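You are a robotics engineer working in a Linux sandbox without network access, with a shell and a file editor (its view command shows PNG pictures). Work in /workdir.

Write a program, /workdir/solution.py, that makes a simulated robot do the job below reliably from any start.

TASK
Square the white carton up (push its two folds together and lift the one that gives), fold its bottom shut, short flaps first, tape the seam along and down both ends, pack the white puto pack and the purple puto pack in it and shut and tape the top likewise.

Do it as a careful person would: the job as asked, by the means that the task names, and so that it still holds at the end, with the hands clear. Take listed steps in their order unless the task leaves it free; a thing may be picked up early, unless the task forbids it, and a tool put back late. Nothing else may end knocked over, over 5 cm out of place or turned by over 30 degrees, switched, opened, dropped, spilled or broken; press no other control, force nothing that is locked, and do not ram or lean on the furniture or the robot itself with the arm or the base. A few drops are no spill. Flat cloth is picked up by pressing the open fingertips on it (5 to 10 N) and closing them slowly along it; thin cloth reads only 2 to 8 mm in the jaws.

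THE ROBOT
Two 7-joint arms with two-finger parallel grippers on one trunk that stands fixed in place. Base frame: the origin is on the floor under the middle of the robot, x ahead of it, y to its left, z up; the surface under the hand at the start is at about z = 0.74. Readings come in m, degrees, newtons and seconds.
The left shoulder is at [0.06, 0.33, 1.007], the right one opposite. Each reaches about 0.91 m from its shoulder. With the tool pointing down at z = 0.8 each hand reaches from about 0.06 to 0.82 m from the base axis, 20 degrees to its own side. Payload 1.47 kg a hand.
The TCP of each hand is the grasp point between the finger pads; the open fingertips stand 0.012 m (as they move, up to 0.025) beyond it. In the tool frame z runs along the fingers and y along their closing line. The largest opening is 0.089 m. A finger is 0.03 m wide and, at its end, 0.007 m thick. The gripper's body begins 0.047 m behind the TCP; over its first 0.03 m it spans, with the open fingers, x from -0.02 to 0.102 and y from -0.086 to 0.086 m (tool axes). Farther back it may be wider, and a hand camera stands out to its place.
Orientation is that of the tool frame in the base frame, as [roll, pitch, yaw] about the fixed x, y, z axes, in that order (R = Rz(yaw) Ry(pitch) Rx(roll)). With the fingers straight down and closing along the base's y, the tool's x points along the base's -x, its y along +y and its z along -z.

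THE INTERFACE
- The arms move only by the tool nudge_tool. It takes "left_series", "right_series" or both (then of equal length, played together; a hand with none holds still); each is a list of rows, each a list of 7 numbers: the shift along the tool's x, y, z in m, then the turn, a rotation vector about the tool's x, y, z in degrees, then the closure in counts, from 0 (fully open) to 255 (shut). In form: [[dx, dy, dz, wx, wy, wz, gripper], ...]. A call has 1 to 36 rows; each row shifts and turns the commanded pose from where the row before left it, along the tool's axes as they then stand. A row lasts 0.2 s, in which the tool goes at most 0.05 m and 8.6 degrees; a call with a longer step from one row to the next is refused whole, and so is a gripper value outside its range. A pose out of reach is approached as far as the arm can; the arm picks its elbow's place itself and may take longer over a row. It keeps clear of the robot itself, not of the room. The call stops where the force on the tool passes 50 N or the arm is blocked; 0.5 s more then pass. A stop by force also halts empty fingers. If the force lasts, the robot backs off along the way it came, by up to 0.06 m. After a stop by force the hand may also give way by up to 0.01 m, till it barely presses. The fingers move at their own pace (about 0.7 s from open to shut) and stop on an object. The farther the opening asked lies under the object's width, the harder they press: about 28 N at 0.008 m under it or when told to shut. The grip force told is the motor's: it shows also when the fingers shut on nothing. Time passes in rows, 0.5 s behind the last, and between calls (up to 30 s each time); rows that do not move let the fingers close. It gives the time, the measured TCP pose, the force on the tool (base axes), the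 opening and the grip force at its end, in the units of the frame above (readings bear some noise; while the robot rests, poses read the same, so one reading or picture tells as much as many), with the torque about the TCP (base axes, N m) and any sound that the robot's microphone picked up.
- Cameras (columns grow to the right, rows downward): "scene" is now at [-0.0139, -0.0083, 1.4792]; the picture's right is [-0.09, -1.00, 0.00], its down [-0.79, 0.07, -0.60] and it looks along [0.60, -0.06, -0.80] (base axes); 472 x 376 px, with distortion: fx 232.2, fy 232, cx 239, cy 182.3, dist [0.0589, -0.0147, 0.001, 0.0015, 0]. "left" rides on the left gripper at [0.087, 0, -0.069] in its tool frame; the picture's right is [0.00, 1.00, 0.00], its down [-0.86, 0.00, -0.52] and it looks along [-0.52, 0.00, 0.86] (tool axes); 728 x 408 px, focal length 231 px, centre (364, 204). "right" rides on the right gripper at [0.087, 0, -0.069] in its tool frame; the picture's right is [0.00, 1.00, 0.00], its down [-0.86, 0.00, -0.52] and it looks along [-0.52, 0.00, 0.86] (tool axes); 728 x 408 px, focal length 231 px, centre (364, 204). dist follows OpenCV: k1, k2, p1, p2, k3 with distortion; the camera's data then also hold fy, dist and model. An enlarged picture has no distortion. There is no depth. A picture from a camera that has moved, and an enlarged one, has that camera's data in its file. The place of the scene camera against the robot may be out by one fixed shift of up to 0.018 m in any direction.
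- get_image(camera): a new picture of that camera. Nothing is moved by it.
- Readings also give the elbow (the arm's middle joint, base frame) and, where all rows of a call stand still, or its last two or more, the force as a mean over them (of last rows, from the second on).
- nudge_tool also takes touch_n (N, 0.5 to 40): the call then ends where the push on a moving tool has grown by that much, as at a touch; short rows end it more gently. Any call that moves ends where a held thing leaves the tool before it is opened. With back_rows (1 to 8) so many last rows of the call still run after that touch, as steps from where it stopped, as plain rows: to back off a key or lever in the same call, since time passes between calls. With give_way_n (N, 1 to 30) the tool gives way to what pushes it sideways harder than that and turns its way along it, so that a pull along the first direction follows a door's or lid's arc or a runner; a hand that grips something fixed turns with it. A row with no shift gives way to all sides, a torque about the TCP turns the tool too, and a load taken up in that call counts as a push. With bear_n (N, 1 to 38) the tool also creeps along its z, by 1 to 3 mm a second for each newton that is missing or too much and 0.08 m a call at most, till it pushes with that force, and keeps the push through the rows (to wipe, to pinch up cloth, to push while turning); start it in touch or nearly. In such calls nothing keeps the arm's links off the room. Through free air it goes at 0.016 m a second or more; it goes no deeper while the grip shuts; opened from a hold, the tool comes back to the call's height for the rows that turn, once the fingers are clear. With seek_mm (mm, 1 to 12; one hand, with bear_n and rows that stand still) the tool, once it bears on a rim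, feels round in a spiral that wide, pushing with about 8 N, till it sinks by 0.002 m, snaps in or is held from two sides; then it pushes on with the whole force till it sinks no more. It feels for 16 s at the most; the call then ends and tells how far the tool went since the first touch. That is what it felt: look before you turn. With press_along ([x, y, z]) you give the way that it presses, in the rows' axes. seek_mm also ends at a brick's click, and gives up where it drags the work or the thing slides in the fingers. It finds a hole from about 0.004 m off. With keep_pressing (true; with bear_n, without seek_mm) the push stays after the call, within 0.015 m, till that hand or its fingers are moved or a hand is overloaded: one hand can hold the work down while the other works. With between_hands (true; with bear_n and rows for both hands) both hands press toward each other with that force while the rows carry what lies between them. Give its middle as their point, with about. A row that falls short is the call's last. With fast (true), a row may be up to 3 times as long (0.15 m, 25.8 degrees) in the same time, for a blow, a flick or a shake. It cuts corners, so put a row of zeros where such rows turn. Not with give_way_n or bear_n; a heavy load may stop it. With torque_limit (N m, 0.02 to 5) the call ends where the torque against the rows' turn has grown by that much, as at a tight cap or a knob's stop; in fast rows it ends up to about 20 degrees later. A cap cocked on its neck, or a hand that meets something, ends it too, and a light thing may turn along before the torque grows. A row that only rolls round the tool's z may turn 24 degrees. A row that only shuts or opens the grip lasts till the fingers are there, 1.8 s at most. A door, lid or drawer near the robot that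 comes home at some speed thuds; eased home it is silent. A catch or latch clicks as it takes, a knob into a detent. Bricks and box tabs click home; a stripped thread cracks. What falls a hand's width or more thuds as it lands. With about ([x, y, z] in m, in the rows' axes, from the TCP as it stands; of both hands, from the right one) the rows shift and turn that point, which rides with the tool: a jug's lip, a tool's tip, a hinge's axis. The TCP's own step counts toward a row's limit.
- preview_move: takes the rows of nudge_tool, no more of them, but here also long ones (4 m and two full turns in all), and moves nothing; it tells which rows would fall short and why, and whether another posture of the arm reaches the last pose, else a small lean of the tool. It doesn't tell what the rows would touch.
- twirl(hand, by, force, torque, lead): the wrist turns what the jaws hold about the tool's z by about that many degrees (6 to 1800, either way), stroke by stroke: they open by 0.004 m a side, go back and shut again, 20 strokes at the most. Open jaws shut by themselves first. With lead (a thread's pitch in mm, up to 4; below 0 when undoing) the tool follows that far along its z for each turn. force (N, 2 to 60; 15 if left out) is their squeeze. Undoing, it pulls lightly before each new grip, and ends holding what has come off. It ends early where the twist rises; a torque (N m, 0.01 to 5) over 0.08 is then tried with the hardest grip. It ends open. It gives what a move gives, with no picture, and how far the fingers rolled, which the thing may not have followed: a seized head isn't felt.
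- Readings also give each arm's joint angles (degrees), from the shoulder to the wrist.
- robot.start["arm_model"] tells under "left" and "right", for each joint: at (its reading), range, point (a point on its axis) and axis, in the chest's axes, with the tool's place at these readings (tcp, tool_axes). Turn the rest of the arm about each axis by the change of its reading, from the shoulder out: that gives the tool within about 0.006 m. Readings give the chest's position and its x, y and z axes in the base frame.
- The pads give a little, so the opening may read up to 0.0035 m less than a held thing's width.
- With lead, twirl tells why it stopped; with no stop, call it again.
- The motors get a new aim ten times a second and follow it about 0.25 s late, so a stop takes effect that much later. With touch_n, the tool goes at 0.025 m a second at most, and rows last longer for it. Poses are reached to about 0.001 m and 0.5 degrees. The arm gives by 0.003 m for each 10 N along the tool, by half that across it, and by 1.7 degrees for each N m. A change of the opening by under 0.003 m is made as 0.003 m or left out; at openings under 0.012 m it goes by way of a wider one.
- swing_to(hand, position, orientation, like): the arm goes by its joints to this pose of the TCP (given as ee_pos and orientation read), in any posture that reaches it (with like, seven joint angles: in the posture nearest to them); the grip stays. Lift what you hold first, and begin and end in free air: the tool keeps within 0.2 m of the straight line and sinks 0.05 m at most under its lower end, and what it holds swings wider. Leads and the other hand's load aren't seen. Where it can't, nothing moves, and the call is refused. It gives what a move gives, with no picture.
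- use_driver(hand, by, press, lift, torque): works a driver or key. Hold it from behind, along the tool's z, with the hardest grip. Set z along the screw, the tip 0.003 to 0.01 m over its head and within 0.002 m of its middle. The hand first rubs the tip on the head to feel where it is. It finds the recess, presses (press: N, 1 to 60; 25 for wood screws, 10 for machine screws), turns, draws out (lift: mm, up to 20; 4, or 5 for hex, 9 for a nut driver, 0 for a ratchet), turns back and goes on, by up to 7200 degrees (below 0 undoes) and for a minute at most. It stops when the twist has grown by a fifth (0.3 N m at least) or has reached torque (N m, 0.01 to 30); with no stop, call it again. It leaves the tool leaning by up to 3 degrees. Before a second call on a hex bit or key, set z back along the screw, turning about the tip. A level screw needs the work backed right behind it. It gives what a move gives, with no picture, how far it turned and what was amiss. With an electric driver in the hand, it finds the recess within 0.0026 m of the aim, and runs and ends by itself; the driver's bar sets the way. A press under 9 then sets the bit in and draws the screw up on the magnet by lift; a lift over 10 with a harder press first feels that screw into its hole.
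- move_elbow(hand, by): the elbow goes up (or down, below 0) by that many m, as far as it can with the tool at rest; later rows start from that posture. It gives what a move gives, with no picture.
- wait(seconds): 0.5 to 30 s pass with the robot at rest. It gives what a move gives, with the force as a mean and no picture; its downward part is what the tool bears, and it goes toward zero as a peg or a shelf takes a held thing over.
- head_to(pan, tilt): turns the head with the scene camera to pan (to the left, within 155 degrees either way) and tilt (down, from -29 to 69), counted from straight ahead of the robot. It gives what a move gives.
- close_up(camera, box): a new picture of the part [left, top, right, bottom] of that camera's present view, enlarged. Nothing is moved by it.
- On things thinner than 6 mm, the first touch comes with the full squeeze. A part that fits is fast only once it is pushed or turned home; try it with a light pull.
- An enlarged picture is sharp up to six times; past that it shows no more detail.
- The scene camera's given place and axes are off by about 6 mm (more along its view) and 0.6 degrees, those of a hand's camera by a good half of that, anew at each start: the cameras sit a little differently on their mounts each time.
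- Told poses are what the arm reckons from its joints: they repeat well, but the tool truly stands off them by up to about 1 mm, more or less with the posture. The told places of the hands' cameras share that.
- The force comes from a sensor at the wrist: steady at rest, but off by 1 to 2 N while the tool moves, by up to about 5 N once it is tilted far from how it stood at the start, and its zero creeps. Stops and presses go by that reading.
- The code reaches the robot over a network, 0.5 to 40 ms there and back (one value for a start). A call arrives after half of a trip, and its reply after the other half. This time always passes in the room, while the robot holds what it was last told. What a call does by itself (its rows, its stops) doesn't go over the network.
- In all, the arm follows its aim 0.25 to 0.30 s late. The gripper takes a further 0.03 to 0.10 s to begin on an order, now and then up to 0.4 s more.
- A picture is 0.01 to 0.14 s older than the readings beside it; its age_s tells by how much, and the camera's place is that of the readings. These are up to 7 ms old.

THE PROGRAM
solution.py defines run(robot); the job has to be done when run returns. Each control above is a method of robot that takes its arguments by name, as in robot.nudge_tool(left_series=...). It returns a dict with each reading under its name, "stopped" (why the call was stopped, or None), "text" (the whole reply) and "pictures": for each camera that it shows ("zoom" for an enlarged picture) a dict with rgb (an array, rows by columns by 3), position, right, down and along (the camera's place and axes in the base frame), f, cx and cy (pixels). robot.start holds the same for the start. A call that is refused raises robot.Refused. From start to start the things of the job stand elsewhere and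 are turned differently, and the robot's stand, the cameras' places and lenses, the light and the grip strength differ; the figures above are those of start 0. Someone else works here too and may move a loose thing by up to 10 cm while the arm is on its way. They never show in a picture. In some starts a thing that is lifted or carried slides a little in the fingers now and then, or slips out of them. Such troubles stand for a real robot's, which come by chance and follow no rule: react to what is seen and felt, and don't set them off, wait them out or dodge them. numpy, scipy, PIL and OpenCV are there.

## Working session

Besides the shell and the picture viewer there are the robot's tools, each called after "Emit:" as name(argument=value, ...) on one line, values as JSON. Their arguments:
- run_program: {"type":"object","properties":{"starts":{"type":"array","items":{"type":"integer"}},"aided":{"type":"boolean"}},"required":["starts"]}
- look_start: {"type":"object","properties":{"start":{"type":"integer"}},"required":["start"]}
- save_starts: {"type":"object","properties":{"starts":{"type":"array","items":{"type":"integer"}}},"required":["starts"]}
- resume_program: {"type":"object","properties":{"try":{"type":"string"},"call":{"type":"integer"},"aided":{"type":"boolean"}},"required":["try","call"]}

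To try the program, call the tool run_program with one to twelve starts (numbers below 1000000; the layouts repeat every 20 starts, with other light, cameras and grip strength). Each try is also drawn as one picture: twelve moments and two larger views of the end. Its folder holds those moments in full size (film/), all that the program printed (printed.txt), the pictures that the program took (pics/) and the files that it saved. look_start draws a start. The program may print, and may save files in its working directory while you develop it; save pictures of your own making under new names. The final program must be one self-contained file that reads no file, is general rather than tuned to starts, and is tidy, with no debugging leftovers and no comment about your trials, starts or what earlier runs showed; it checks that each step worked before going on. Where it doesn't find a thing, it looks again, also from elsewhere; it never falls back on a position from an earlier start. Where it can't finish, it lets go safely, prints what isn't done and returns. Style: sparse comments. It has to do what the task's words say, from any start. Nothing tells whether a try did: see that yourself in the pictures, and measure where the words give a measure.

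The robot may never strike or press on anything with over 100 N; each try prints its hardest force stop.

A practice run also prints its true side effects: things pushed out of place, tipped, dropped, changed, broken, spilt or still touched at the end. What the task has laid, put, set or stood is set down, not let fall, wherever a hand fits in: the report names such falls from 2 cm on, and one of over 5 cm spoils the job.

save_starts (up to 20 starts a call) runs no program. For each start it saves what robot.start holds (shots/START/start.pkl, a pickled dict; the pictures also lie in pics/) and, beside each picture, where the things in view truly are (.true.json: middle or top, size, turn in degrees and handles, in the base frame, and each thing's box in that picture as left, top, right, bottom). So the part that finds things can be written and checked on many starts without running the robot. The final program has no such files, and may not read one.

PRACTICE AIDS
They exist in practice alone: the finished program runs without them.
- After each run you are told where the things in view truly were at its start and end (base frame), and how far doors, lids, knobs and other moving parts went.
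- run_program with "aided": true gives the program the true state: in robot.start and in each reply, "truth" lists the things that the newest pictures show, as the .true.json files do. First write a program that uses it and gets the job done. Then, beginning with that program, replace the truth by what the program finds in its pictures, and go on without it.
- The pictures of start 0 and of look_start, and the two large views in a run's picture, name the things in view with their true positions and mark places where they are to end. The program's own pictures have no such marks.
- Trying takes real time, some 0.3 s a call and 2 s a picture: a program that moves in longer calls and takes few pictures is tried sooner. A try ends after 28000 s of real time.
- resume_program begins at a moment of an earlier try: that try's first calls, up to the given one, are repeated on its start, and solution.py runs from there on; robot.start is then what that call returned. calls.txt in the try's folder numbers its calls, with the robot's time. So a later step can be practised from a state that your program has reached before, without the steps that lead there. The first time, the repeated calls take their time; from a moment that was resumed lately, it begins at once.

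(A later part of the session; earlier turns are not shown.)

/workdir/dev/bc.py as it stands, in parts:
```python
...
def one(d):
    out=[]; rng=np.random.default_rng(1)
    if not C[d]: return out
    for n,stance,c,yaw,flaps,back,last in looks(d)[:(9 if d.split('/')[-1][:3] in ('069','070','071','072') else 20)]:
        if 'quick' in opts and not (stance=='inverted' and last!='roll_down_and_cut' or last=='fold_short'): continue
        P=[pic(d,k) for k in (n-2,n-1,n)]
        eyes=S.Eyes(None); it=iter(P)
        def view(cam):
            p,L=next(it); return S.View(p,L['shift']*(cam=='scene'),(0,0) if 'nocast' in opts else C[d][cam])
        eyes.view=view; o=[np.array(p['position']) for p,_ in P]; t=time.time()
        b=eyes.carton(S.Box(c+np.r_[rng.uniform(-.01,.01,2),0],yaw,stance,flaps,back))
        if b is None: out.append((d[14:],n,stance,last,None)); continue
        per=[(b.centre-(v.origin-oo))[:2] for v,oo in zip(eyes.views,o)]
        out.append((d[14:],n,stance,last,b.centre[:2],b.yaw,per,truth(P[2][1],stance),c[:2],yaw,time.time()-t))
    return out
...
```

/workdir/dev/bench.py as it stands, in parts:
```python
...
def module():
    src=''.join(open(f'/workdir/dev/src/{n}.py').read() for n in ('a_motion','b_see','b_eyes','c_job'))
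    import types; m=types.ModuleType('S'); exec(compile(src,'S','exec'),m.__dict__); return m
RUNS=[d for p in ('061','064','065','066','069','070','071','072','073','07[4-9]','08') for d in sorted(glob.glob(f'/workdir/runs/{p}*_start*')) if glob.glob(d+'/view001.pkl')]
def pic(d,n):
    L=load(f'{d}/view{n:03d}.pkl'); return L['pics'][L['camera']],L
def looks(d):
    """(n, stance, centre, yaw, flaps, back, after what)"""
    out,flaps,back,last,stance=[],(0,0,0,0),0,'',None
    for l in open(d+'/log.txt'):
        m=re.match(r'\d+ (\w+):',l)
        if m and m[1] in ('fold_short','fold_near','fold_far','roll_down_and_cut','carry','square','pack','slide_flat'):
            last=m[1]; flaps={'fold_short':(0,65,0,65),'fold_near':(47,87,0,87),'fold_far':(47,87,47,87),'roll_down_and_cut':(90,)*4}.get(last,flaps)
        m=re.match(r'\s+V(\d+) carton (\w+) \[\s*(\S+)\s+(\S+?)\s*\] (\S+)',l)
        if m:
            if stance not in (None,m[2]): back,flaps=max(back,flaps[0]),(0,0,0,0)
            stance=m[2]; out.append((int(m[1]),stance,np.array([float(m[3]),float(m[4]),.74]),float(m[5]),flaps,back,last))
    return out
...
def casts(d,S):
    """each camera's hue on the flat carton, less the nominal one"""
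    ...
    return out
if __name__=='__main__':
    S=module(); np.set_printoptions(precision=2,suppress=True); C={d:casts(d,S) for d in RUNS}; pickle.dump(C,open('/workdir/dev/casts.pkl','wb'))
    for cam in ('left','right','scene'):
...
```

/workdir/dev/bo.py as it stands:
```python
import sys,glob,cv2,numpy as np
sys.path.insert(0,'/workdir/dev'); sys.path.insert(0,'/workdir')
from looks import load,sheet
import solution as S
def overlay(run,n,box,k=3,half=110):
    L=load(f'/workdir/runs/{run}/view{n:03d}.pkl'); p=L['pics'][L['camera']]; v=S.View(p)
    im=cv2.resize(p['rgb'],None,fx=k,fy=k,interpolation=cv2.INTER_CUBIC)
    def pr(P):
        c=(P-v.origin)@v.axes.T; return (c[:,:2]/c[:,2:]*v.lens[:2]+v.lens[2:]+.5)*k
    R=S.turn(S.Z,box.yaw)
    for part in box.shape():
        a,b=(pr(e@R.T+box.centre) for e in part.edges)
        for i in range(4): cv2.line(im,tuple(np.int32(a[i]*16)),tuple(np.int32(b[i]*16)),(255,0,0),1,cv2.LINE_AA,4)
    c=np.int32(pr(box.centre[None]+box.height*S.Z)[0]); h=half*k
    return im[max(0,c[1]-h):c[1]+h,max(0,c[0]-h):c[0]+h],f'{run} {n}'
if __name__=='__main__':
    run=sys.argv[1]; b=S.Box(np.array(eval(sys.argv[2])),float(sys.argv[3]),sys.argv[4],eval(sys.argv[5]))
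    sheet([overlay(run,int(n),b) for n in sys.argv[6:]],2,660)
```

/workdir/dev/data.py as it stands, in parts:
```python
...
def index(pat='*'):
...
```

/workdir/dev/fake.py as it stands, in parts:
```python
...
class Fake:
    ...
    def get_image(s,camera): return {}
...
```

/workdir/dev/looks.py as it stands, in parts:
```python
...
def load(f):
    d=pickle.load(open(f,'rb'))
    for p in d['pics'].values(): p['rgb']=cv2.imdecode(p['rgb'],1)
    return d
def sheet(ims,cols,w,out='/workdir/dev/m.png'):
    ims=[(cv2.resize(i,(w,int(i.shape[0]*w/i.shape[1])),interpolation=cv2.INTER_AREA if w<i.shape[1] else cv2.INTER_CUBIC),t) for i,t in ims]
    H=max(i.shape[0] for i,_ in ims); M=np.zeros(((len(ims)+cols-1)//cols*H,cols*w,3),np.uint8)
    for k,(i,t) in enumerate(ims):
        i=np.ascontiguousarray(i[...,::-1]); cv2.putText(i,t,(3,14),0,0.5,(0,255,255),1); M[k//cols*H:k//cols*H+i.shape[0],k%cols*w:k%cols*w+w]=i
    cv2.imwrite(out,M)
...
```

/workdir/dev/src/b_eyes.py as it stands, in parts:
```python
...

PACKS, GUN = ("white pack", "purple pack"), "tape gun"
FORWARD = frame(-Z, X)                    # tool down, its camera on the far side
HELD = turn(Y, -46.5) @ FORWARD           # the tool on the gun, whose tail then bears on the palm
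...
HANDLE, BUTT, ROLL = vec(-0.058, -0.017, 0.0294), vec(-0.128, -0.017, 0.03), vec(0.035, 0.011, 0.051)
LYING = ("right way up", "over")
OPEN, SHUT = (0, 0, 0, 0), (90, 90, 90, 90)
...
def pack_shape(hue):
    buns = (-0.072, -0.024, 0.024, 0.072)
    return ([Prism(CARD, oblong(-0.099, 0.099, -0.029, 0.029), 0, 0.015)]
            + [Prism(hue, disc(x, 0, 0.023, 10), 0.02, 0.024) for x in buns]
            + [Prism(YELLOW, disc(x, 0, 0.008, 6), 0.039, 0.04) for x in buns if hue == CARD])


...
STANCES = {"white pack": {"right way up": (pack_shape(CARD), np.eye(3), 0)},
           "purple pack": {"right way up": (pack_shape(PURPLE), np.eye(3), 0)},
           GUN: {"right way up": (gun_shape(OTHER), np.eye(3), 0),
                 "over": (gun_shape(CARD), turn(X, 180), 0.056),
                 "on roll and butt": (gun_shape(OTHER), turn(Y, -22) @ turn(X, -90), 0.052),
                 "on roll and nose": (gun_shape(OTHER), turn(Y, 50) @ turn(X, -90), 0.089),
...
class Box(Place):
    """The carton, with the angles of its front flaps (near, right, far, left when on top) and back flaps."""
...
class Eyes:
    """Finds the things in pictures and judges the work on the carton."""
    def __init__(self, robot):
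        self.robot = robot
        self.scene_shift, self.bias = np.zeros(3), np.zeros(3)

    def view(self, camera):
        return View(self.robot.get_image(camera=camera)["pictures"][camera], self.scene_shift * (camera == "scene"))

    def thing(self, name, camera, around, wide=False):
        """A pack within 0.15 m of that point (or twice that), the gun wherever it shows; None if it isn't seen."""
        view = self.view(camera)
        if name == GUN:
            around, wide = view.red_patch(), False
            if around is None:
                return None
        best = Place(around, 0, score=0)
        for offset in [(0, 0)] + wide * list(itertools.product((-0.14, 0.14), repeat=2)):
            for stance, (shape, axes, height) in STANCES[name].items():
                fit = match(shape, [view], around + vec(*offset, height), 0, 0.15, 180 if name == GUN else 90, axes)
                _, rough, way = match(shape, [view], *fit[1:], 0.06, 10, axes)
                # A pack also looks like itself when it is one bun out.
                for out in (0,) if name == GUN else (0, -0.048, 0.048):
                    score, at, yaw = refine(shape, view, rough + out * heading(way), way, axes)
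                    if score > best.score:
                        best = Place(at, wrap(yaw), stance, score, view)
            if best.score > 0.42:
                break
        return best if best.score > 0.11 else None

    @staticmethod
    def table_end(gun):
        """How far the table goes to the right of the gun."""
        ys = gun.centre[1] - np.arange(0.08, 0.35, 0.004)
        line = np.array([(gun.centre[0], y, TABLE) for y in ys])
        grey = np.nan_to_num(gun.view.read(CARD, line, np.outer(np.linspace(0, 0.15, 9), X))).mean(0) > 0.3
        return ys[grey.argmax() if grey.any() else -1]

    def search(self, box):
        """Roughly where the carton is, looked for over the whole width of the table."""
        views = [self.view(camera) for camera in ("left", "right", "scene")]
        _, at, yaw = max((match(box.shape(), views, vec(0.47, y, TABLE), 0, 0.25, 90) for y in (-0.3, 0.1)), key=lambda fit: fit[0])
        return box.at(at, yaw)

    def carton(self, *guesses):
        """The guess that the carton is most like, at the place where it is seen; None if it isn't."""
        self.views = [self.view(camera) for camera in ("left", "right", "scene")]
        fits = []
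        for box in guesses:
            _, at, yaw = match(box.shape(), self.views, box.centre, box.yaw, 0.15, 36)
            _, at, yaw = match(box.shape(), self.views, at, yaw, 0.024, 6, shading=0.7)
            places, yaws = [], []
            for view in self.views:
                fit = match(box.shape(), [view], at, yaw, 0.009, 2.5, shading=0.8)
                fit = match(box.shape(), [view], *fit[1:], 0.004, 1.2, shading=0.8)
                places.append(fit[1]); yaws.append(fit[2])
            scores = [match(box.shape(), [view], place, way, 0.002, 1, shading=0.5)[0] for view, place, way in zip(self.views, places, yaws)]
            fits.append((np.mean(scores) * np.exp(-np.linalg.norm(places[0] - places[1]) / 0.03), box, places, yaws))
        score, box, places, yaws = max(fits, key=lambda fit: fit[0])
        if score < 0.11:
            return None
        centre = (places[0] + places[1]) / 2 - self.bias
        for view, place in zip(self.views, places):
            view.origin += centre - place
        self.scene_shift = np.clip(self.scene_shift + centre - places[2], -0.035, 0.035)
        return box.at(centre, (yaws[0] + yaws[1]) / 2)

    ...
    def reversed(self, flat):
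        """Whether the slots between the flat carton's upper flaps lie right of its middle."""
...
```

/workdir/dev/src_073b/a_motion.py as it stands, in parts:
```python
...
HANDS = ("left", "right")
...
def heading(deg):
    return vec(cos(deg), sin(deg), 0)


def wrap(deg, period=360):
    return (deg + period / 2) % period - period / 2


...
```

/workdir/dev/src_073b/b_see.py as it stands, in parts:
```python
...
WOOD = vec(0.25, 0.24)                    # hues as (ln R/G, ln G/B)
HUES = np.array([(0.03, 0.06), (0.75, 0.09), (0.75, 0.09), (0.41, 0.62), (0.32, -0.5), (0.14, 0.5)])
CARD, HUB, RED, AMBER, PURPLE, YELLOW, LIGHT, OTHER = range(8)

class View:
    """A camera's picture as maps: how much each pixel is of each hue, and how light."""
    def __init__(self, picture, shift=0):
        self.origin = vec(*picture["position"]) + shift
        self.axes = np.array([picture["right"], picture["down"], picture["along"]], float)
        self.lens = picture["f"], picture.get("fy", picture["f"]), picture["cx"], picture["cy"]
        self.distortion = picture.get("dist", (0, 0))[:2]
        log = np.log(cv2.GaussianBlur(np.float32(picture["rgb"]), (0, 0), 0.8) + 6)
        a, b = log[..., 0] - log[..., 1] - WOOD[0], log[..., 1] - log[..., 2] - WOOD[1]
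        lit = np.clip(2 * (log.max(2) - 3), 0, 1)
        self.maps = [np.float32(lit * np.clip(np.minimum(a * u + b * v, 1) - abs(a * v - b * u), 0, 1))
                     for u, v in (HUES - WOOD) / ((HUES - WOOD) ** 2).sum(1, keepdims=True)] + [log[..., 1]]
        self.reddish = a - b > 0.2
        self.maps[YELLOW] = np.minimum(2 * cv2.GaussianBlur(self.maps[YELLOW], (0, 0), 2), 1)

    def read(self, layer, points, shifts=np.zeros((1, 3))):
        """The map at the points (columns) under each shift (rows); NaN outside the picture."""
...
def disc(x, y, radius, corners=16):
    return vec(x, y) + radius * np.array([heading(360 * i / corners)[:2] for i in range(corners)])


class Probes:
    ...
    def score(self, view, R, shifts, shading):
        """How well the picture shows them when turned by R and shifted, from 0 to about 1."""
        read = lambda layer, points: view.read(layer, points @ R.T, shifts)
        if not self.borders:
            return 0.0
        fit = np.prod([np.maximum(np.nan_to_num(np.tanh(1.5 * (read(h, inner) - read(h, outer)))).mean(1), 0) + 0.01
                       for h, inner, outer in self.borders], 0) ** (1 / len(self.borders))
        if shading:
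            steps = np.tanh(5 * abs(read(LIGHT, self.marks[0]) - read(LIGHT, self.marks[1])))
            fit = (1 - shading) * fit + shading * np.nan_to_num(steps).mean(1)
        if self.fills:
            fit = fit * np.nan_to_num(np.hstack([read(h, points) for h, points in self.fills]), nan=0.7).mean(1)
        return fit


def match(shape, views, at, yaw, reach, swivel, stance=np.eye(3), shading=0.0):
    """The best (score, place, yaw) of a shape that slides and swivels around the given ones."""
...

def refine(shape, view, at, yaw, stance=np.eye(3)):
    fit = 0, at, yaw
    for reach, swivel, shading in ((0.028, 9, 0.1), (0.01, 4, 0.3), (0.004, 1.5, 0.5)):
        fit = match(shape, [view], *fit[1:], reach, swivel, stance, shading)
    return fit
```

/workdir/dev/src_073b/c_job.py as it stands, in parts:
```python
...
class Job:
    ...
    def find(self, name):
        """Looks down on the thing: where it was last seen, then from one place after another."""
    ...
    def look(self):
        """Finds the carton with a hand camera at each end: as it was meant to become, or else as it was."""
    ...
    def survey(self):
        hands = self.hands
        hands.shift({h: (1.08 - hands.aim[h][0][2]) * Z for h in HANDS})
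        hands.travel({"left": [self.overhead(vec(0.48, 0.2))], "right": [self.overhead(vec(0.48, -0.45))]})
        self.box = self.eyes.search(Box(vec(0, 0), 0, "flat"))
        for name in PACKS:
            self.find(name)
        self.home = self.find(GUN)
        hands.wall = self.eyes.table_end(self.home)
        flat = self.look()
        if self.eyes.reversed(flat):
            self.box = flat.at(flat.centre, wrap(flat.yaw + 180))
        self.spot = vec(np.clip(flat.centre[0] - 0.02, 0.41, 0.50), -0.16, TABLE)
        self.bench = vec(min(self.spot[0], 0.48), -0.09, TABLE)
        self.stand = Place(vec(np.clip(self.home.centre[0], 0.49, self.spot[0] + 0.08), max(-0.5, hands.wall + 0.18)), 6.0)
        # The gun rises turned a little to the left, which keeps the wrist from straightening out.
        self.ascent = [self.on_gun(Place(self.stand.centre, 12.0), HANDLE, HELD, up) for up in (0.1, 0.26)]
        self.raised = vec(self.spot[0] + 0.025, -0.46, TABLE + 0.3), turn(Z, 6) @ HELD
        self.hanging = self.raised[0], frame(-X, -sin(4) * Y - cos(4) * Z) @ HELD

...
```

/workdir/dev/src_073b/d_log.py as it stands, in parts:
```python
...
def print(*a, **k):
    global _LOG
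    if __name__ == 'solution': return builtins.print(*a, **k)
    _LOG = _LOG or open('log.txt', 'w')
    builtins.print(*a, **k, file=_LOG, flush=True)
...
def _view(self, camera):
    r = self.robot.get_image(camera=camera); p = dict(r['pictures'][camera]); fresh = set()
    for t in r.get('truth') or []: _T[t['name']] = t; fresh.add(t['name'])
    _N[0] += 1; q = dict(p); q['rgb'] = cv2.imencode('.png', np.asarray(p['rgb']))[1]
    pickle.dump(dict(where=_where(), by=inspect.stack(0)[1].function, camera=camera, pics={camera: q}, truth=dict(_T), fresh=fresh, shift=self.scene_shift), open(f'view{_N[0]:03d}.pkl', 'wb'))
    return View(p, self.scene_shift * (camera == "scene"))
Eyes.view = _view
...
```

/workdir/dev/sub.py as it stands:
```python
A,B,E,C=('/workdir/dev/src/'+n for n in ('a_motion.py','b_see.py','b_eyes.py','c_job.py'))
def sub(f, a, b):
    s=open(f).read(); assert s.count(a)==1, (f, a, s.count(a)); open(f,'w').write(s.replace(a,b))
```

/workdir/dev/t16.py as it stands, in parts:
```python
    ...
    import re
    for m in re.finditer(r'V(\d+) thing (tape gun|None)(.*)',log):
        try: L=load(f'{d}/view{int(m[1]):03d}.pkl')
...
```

```bash
cd /workdir/dev && cat > bcd.py <<'E'
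import sys,pickle,numpy as np,collections
from bo import *
from bench import looks
R=[r for r in pickle.load(open(f'/tmp/bc_{sys.argv[1]}.pkl','rb')) if r[4] is not None]; G=collections.defaultdict(list); D=[]
for r in R: G[r[0]].append(r)
for k,rs in G.items():
    d=np.array([r[4]-r[8] for r in rs]); d-=np.median(d,0); D+=[(np.linalg.norm(x),r) for x,r in zip(d,rs)]
D.sort(key=lambda x:-x[0]); print([f'{1000*a:.0f} {r[0]}#{r[1]}' for a,r in D[:10]]); ims=[]
for i in map(int,sys.argv[2:]):
    r=D[i][1]; l=[x for x in looks('/workdir/runs/'+r[0]) if x[0]==r[1]][0]
    ims+=[overlay(r[0],r[1]-2+j,S.Box(r[4],r[5],r[2],l[4],l[5]),2,100) for j in (0,1)]
sheet(ims,4,400)
E
python3 bcd.py e1 0 1 2 3 4 5
```

```text
['21 064_start20#75', '18 073_start64#39', '13 065_start43#75', '12 066_start47#34', '12 072_start11#34', '12 069_start11#34', '11 073_start69#46', '10 071_start26#33', '10 073_start69#40', '10 073_start64#45']
```

View /workdir/dev/m.png

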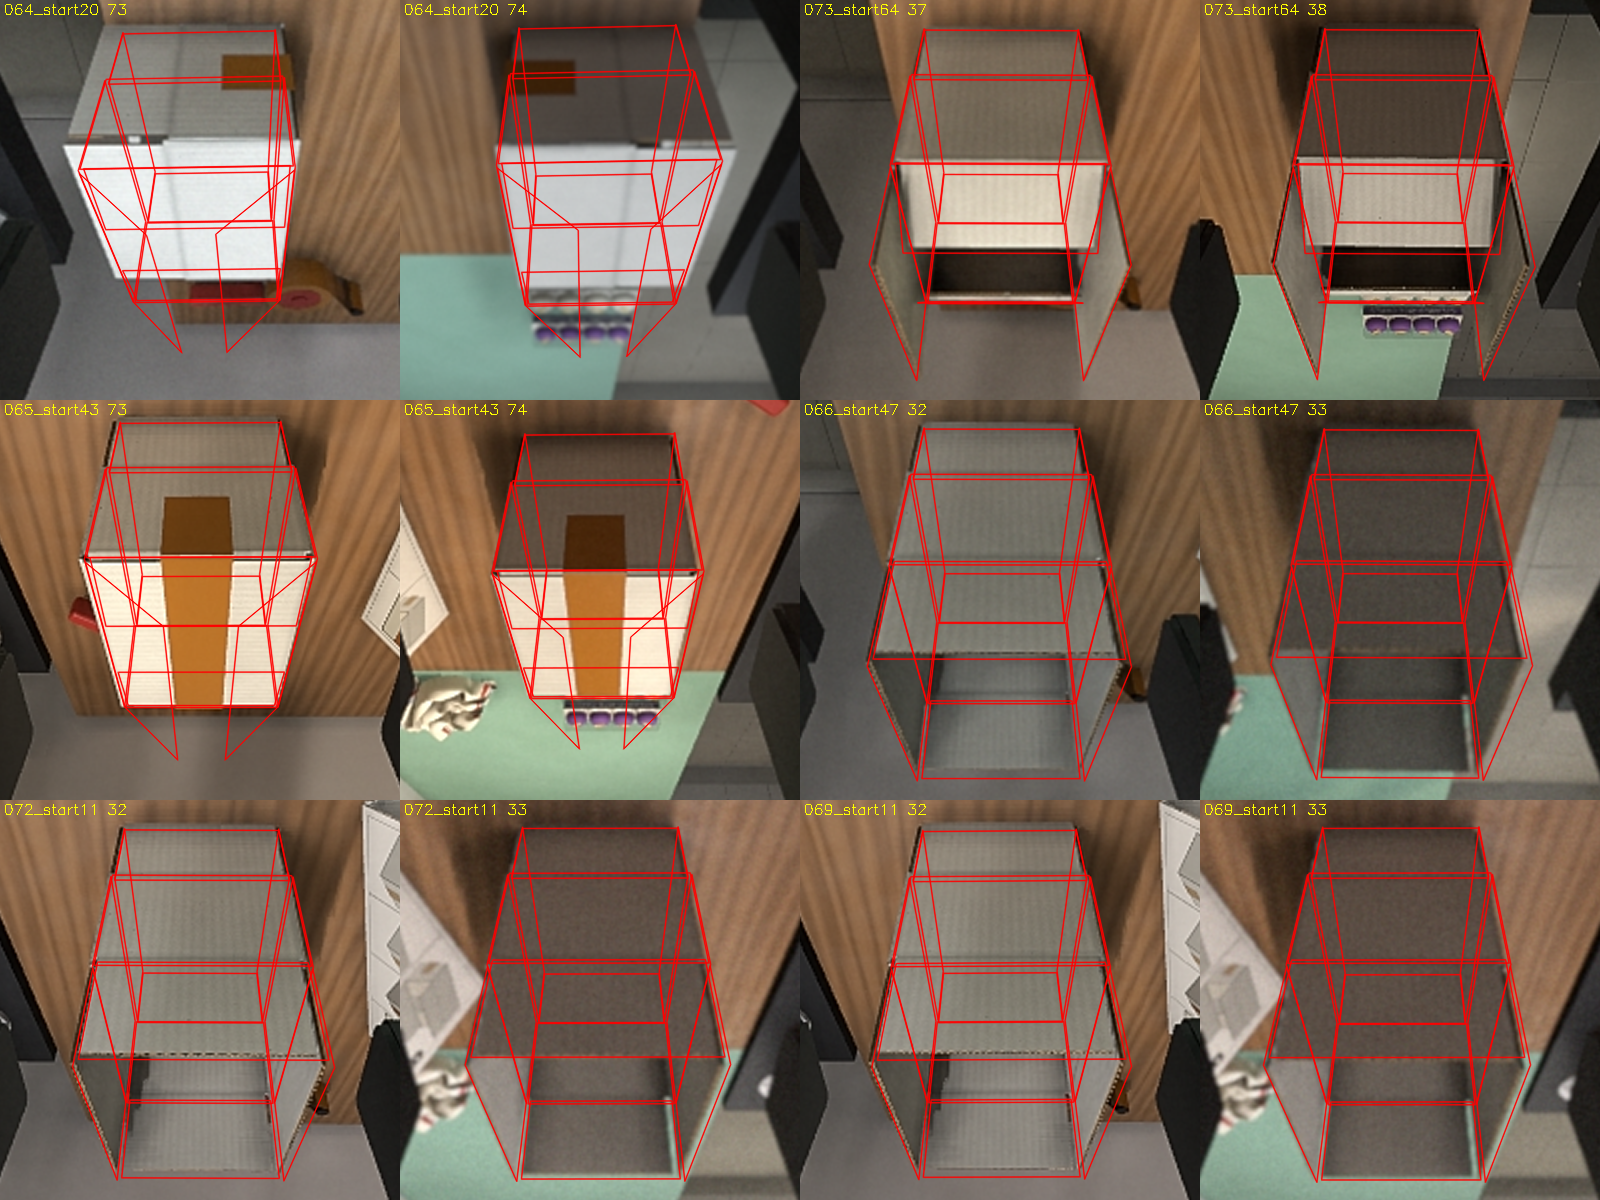

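```bash
cd /workdir/dev && python3 - <<'E'
from sub import *
sub(B,"""        if self.fills and shading < 0.6:
            fit = fit * np.nan_to_num(np.hstack([read(h, points) for h, points in self.fills]), nan=0.7).mean(1)
""","""        if self.fills:
            filled = np.nan_to_num(np.hstack([read(h, points) for h, points in self.fills]), nan=0.7).mean(1)
            fit = fit * filled ** min(1, 2 - 2 * shading)
""")
E
cat > bp.py <<'E'
# bp.py TAG [nocast]: pack benchmark: score at the place, one bun out, and of the other pack's shape there
from bench import *
import time,multiprocessing as mp
cv2.setNumThreads(1)
S=module(); C=pickle.load(open('/workdir/dev/casts.pkl','rb')); tag=sys.argv[1]; opts=sys.argv[2:]
def things(d,pat):
    return [(int(m[1]),m[2],np.array([float(m[3]),float(m[4]),.74]),float(m[5]),float(m[6])) for m in re.finditer(r'V(\d+) thing ('+pat+r') \w+ \[\s*(\S+)\s+(\S+?)\s*\] (\S+) s=(\S+)',open(d+'/log.txt').read())]
def one(d):
    out=[]; rng=np.random.default_rng(1)
    if not C[d] or d[14:17] in ('069','070','071','072','061'): return out
    for n,name,c,yaw,s in things(d,'white pack|purple pack')[:14]:
        p,L=pic(d,n); v=S.View(p,0,(0,0) if 'nocast' in opts else C[d][L['camera']]); eyes=S.Eyes(None); eyes.view=lambda cam:v
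        shape=S.STANCES[name]['right way up'][0]; other=S.STANCES[S.PACKS[name==S.PACKS[0]]]['right way up'][0]
        F=sorted((S.refine(shape,v,c+o*S.heading(yaw),yaw) for o in (0,-.048,.048)),key=lambda f:-f[0]); b=F[0]
        rival=max(f[0] for f in (S.refine(shape,v,b[1]+o*S.heading(b[2]),b[2]) for o in (-.048,.048)) if np.linalg.norm(f[1]-b[1])>.012 or f[0]<0) if 1 else 0
        t=L['truth'].get(name.replace(' ',' puto ')) if name.replace(' ',' puto ') in L['fresh'] else None
        out.append((d[14:17]+'.'+d[23:],n,name,b[0],rival,S.refine(other,v,b[1],b[2])[0],b[1],c,s,t and b[1][:2]-t['centre'][:2],p['position'][2]))
    return out
if __name__=='__main__':
    with mp.Pool(2) as p: R=sum(p.map(one,RUNS,1),[])
    pickle.dump(R,open(f'/tmp/bp_{tag}.pkl','wb')); np.set_printoptions(precision=2,suppress=True,linewidth=200)
    for name in S.PACKS:
        r=[x for x in R if x[2]==name]; print(tag,name,len(r),'score',np.percentile([x[3] for x in r],[0,2,10,50,90]),'rival/score',np.percentile([x[4]/x[3] for x in r],[50,90,98,100]),'other shape',np.percentile([x[5] for x in r],[50,90,100]))
        print('  low',[f'{x[0]}#{x[1]} {x[3]:.2f}' for x in sorted(r,key=lambda x:x[3])[:7]]); print('  close',[f'{x[0]}#{x[1]} {x[4]/x[3]:.2f}' for x in sorted(r,key=lambda x:-x[4]/x[3])[:7]])
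        print('  moved',[f'{x[0]}#{x[1]} {1000*np.linalg.norm(x[6]-x[7]):.0f}' for x in sorted(r,key=lambda x:-np.linalg.norm(x[6]-x[7]))[:9]])
E
sed -i 's/rival=max(f\[0\] for f in (\(.*\)) if np.linalg.norm(f\[1\]-b\[1\])>.012 or f\[0\]<0) if 1 else 0/rival=max([0]+[f[0] for f in (\1) if np.linalg.norm(f[1]-b[1])>.012])/' bp.py
export OMP_NUM_THREADS=1; time python3 bp.py wb
```

```text
wb white pack 182 score [0.19 0.2  0.29 0.38 0.54] rival/score [0.69 0.85 0.96 1.  ] other shape [0.18 0.24 0.58]
  low ['073.70#19 0.19', '064.34#83 0.19', '073.70#5 0.19', '066.51#18 0.20', '073.70#24 0.20', '066.51#85 0.21', '066.51#16 0.21']
  close ['073.70#5 1.00', '073.64#111 0.99', '066.49#83 0.98', '073.64#93 0.96', '065.44#82 0.96', '073.64#92 0.95', '066.56#83 0.95']
  moved ['073.70#5 58', '073.64#92 50', '073.64#111 47', '066.51#16 12', '073.68#102 7', '073.71#83 5', '066.57#83 5', '073.68#14 4', '073.64#93 4']
wb purple pack 183 score [0.1  0.24 0.36 0.48 0.6 ] rival/score [0.67 0.75 0.82 1.53] other shape [0.2  0.24 0.27]
  low ['066.56#5 0.10', '066.51#94 0.22', '073.68#111 0.23', '064.34#92 0.23', '073.68#13 0.25', '066.51#14 0.25', '065.50#91 0.26']
  close ['066.56#5 1.53', '065.43#5 0.98', '073.68#110 0.83', '073.67#95 0.83', '073.65#5 0.81', '073.70#7 0.79', '064.27#5 0.79']
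  moved ['066.56#5 56', '066.58#14 49', '066.58#17 48', '066.51#94 48', '066.58#26 48', '064.27#13 48', '066.58#20 48', '065.43#5 47', '073.68#13 6']
real	3m13.077s
user	4m33.856s
sys	0m1.667s
```

```bash
cd /workdir
cd dev && cat > pm.py <<'E'
from bench import *
S=module(); C=pickle.load(open('/workdir/dev/casts.pkl','rb')); ims=[]; K=sys.argv[1].split(',')
for a in sys.argv[2:]:
    r,n=a.split('#'); d='/workdir/runs/'+r.replace('.','_start'); p,L=pic(d,int(n)); v=S.View(p,0,C[d][L['camera']]); s=np.s_[:330,180:548]
    ims.append((p['rgb'][s],a))
    for k in K: ims.append((np.uint8(255*np.dstack([v.maps[getattr(S,k)]]*3))[s],k))
sheet(ims,2*(1+len(K)),260)
E
python3 pm.py CARD,YELLOW 073.64#111 066.49#83 073.64#93 065.44#82 066.51#18 064.34#83 066.51#94 066.58#14
```

```text
(no output)
```

View /workdir/dev/m.png

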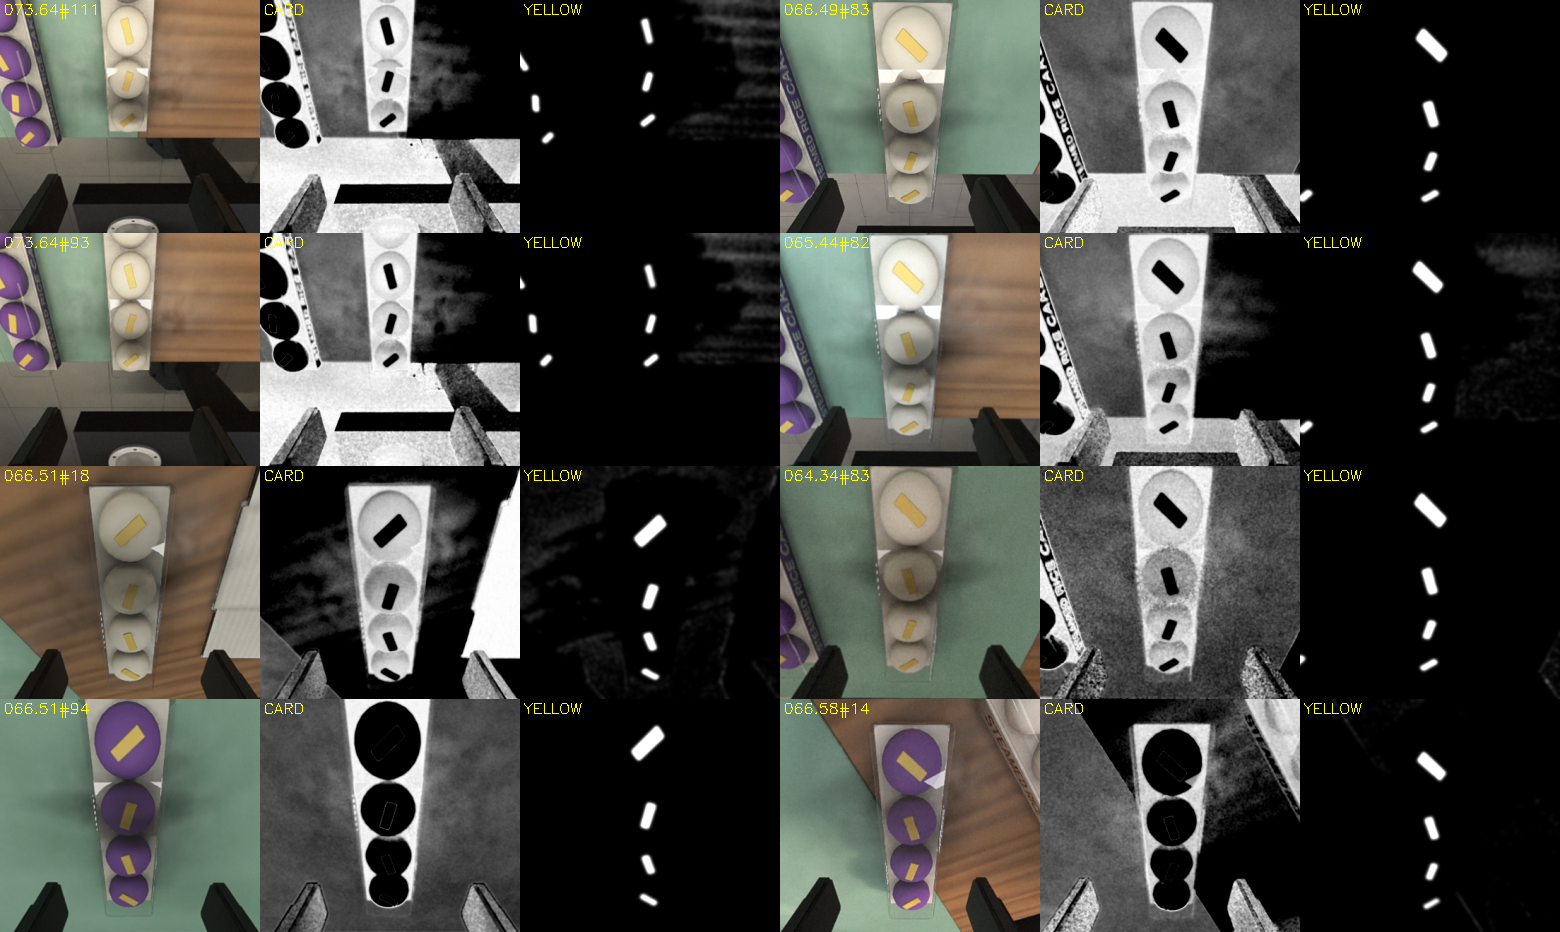

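```bash
cd /workdir/dev && python3 - <<'E'
from sub import *
sub(B,"CARD, HUB, RED, AMBER, PURPLE, YELLOW, LIGHT, OTHER = range(8)","CARD, HUB, RED, AMBER, PURPLE, YELLOW, LIGHT, RED_GREEN, GREEN_BLUE, OTHER = range(10)")
sub(B,"sum(1, keepdims=True)] + [log[..., 1]]","sum(1, keepdims=True)] + [log[..., 1], a, b]")
sub(B,'''def refine(shape, view, at, yaw, stance=np.eye(3)):
    fit = 0, at, yaw
    for reach, swivel, shading in ((0.028, 9, 0.1), (0.01, 4, 0.3), (0.004, 1.5, 0.5)):
''','''def refine(shape, view, at, yaw, stance=np.eye(3), stages=((0.028, 9, 0.1), (0.01, 4, 0.3), (0.004, 1.5, 0.5))):
    fit = 0, at, yaw
    for reach, swivel, shading in stages:
''')
sub(B,'''        """How well the picture shows them when turned by R and shifted, from 0 to about 1."""''','''        """How well the picture shows them when turned by R and shifted; shading is the weight of light against hue."""''')
sub(E,'''PACKS, GUN = ("white pack", "purple pack"), "tape gun"
''','''CAMERAS = (*HANDS, "scene")
PACKS, GUN = ("white pack", "purple pack"), "tape gun"
BUN = 0.048                               # from one bun of a pack to the next
''')
sub(E,"    buns = (-0.072, -0.024, 0.024, 0.072)\n","    buns = BUN * np.arange(-1.5, 2)\n")
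sub(E,'''        self.scene_shift, self.bias = np.zeros(3), np.zeros(3)

    def view(self, camera):
        return View(self.robot.get_image(camera=camera)["pictures"][camera], self.scene_shift * (camera == "scene"))
''','''        self.scene_shift, self.bias = np.zeros(3), np.zeros(3)
        self.casts = {camera: np.zeros(2) for camera in CAMERAS}

    def view(self, camera):
        picture = self.robot.get_image(camera=camera)["pictures"][camera]
        return View(picture, self.scene_shift * (camera == "scene"), self.casts[camera])

    def balance(self, flat):
        """Takes each camera's colour cast from the white of the flat carton."""
        line = flat.centre + np.outer(np.linspace(-0.14, 0.14, 15), flat.left)
        for camera, view in zip(CAMERAS, self.views):
            light, *hue = (view.read(layer, line, np.outer(np.linspace(-0.08, 0.08, 9), flat.far))
                           for layer in (LIGHT, RED_GREEN, GREEN_BLUE))
            lit = light > np.nan_to_num(light).max() - 0.4
            if lit.sum() > 20:
                self.casts[camera] += WOOD + np.median(np.array(hue)[:, lit], 1) - HUES[CARD]

    @staticmethod
    def buns(name, view, at, yaw):
        """How well the buns bear out a pack's place: of its colour, four with a yellow strip and none beyond."""
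        tops = at + 0.04 * Z + np.outer(BUN * np.arange(-2.5, 3), heading(yaw))
        ring = np.c_[disc(0, 0, 1, 8), np.zeros(8)]
        strips = np.nan_to_num(view.read(YELLOW, tops, 0.003 * ring), nan=0.4).max(0) @ (-1, 1, 1, 1, 1, -1) / 4
        purple = np.nan_to_num(view.read(PURPLE, tops[1:5] - 0.005 * Z, 0.015 * ring)).mean() > 0.15
        return strips * (purple == (name == "purple pack"))
''')
sub(E,'''                # A pack also looks like itself when it is one bun out.
                for out in (0,) if name == GUN else (0, -0.048, 0.048):
                    score, at, yaw = refine(shape, view, rough + out * heading(way), way, axes)
''','''                for out in (0,) if name == GUN else (0, -BUN, BUN):
                    score, at, yaw = refine(shape, view, rough + out * heading(way), way, axes)
                    score *= name == GUN or self.buns(name, view, at, yaw)
''')
s=open(E).read(); i=s.index("        for box in guesses:\n            _, at, yaw = match(box.shape(), self.views"); j=s.index("        score, box, places, yaws = max(fits")
s=s[:i]+'''        for box in guesses:
            shape = box.shape()
            _, at, yaw = match(shape, self.views, box.centre, box.yaw, 0.15, 36)
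            _, at, yaw = match(shape, self.views, at, yaw, 0.024, 6, shading=0.7)
            scores, places, yaws = zip(*(refine(shape, view, at, yaw, stages=((0.009, 2.5, 0.8), (0.004, 1.2, 0.8)))
                                         for view in self.views))
            fits.append((np.mean(scores), box, places, yaws))
'''+s[j:]
s=s.replace('for camera in ("left", "right", "scene")','for camera in CAMERAS'); open(E,'w').write(s)
sub(C,'''        for name in PACKS:
            self.find(name)
        self.home = self.find(GUN)
        hands.wall = self.eyes.table_end(self.home)
        flat = self.look()
        if self.eyes.reversed(flat):
            self.box = flat.at(flat.centre, wrap(flat.yaw + 180))
''','''        flat = self.look()
        self.eyes.balance(flat)
        if self.eyes.reversed(flat):
            self.box = flat.at(flat.centre, wrap(flat.yaw + 180))
        for name in PACKS:
            self.find(name)
        self.home = self.find(GUN)
        hands.wall = self.eyes.table_end(self.home)
''')
L='src/d_log.py'
sub(L,'return View(p, self.scene_shift * (camera == "scene"))','return View(p, self.scene_shift * (camera == "scene"), self.casts[camera])')
sub(L,"shift=self.scene_shift)","shift=self.scene_shift, cast=self.casts[camera])")
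s=open('bp.py').read()
s=s.replace("def one(d):","def ref(name,v,c,yaw):\n    f=S.refine(S.STANCES[name]['right way up'][0],v,c,yaw); return f[0]*S.Eyes.buns(name,v,*f[1:]),f[1],f[2]\ndef one(d):")
s=s.replace("S.refine(shape,v,","ref(name,v,").replace("S.refine(other,v,","ref(S.PACKS[name==S.PACKS[0]],v,").replace("x[4]/x[3]","x[4]/(x[3]+1e-6)")
open('bp.py','w').write(s)
E
export OMP_NUM_THREADS=1; time python3 bp.py st
```

```text
st white pack 182 score [0.   0.05 0.23 0.34 0.5 ] rival/score [0.39 0.53 0.91 1.36] other shape [0.   0.   0.48]
  low ['073.70#5 0.00', '073.70#19 0.00', '073.70#22 0.00', '073.70#24 0.00', '073.67#4 0.09', '073.73#4 0.10', '073.68#15 0.14']
  close ['073.68#102 1.36', '073.64#103 1.01', '073.64#94 0.96', '073.64#102 0.95', '073.64#93 0.88', '073.64#111 0.87', '064.34#16 0.82']
  moved ['073.68#102 54', '073.64#92 50', '073.64#94 49', '073.64#103 49', '073.64#102 47', '073.64#93 43', '073.70#5 14', '066.51#16 12', '073.71#83 5']
st purple pack 183 score [0.01 0.12 0.27 0.42 0.53] rival/score [0.37 0.42 0.58 0.74] other shape [0.   0.   0.03]
  low ['066.56#5 0.01', '073.67#5 0.02', '073.69#5 0.07', '065.43#5 0.10', '073.73#5 0.14', '073.68#13 0.16', '066.51#94 0.16']
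  close ['073.68#13 0.74', '066.51#14 0.66', '066.56#5 0.64', '066.57#5 0.59', '066.51#94 0.57', '073.68#111 0.56', '073.67#93 0.50']
  moved ['066.58#14 49', '066.58#17 48', '066.51#94 48', '066.58#26 48', '064.27#13 48', '066.58#20 48', '066.56#5 32', '073.68#13 6', '066.51#14 4']
real	2m44.870s
user	4m10.048s
sys	0m1.467s
```

```bash
cd /workdir/dev && cat > pm.py <<'E'
from bench import *
S=module(); C=pickle.load(open('/workdir/dev/casts.pkl','rb')); ims=[]; R={f'{x[0]}#{x[1]}':x for x in pickle.load(open(f'/tmp/bp_{sys.argv[1]}.pkl','rb'))}
for a in sys.argv[2:]:
    r,n=a.split('#'); d='/workdir/runs/'+r.replace('.','_start'); p,L=pic(d,int(n)); v=S.View(p,0,C[d][L['camera']]); x=R[a]
    yaw=float(re.search(rf'V{n} thing .*\] (\S+) s=',open(d+'/log.txt').read())[1])
    P=x[7]+.04*S.Z+np.outer(.048*np.arange(-1.5,2),S.heading(yaw)); c=(P-v.origin)@v.axes.T; u=c[:,:2]/c[:,2:]*v.lens[:2]+v.lens[2:]
    m=np.int32(u.mean(0)); h=int(max(70,np.ptp(u,axis=0).max()*.8)); 
    for im,t in ((p['rgb'].copy(),a),(np.uint8(255*np.dstack([v.maps[S.YELLOW]]*3)),'Y')):
        if t=='Y':
            for q in u: cv2.circle(im,tuple(np.int32(q)),1,(255,0,0),-1)
        im=cv2.copyMakeBorder(im,300,300,300,300,0); ims.append((im[m[1]+300-h:m[1]+300+h,m[0]+300-h:m[0]+300+h],t))
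sheet(ims,6,260)
E
python3 pm.py st 073.67#4 073.73#4 073.68#15 073.68#102 073.64#103 064.34#16 073.67#5 073.69#5 073.68#13
```

```text
(no output)
```

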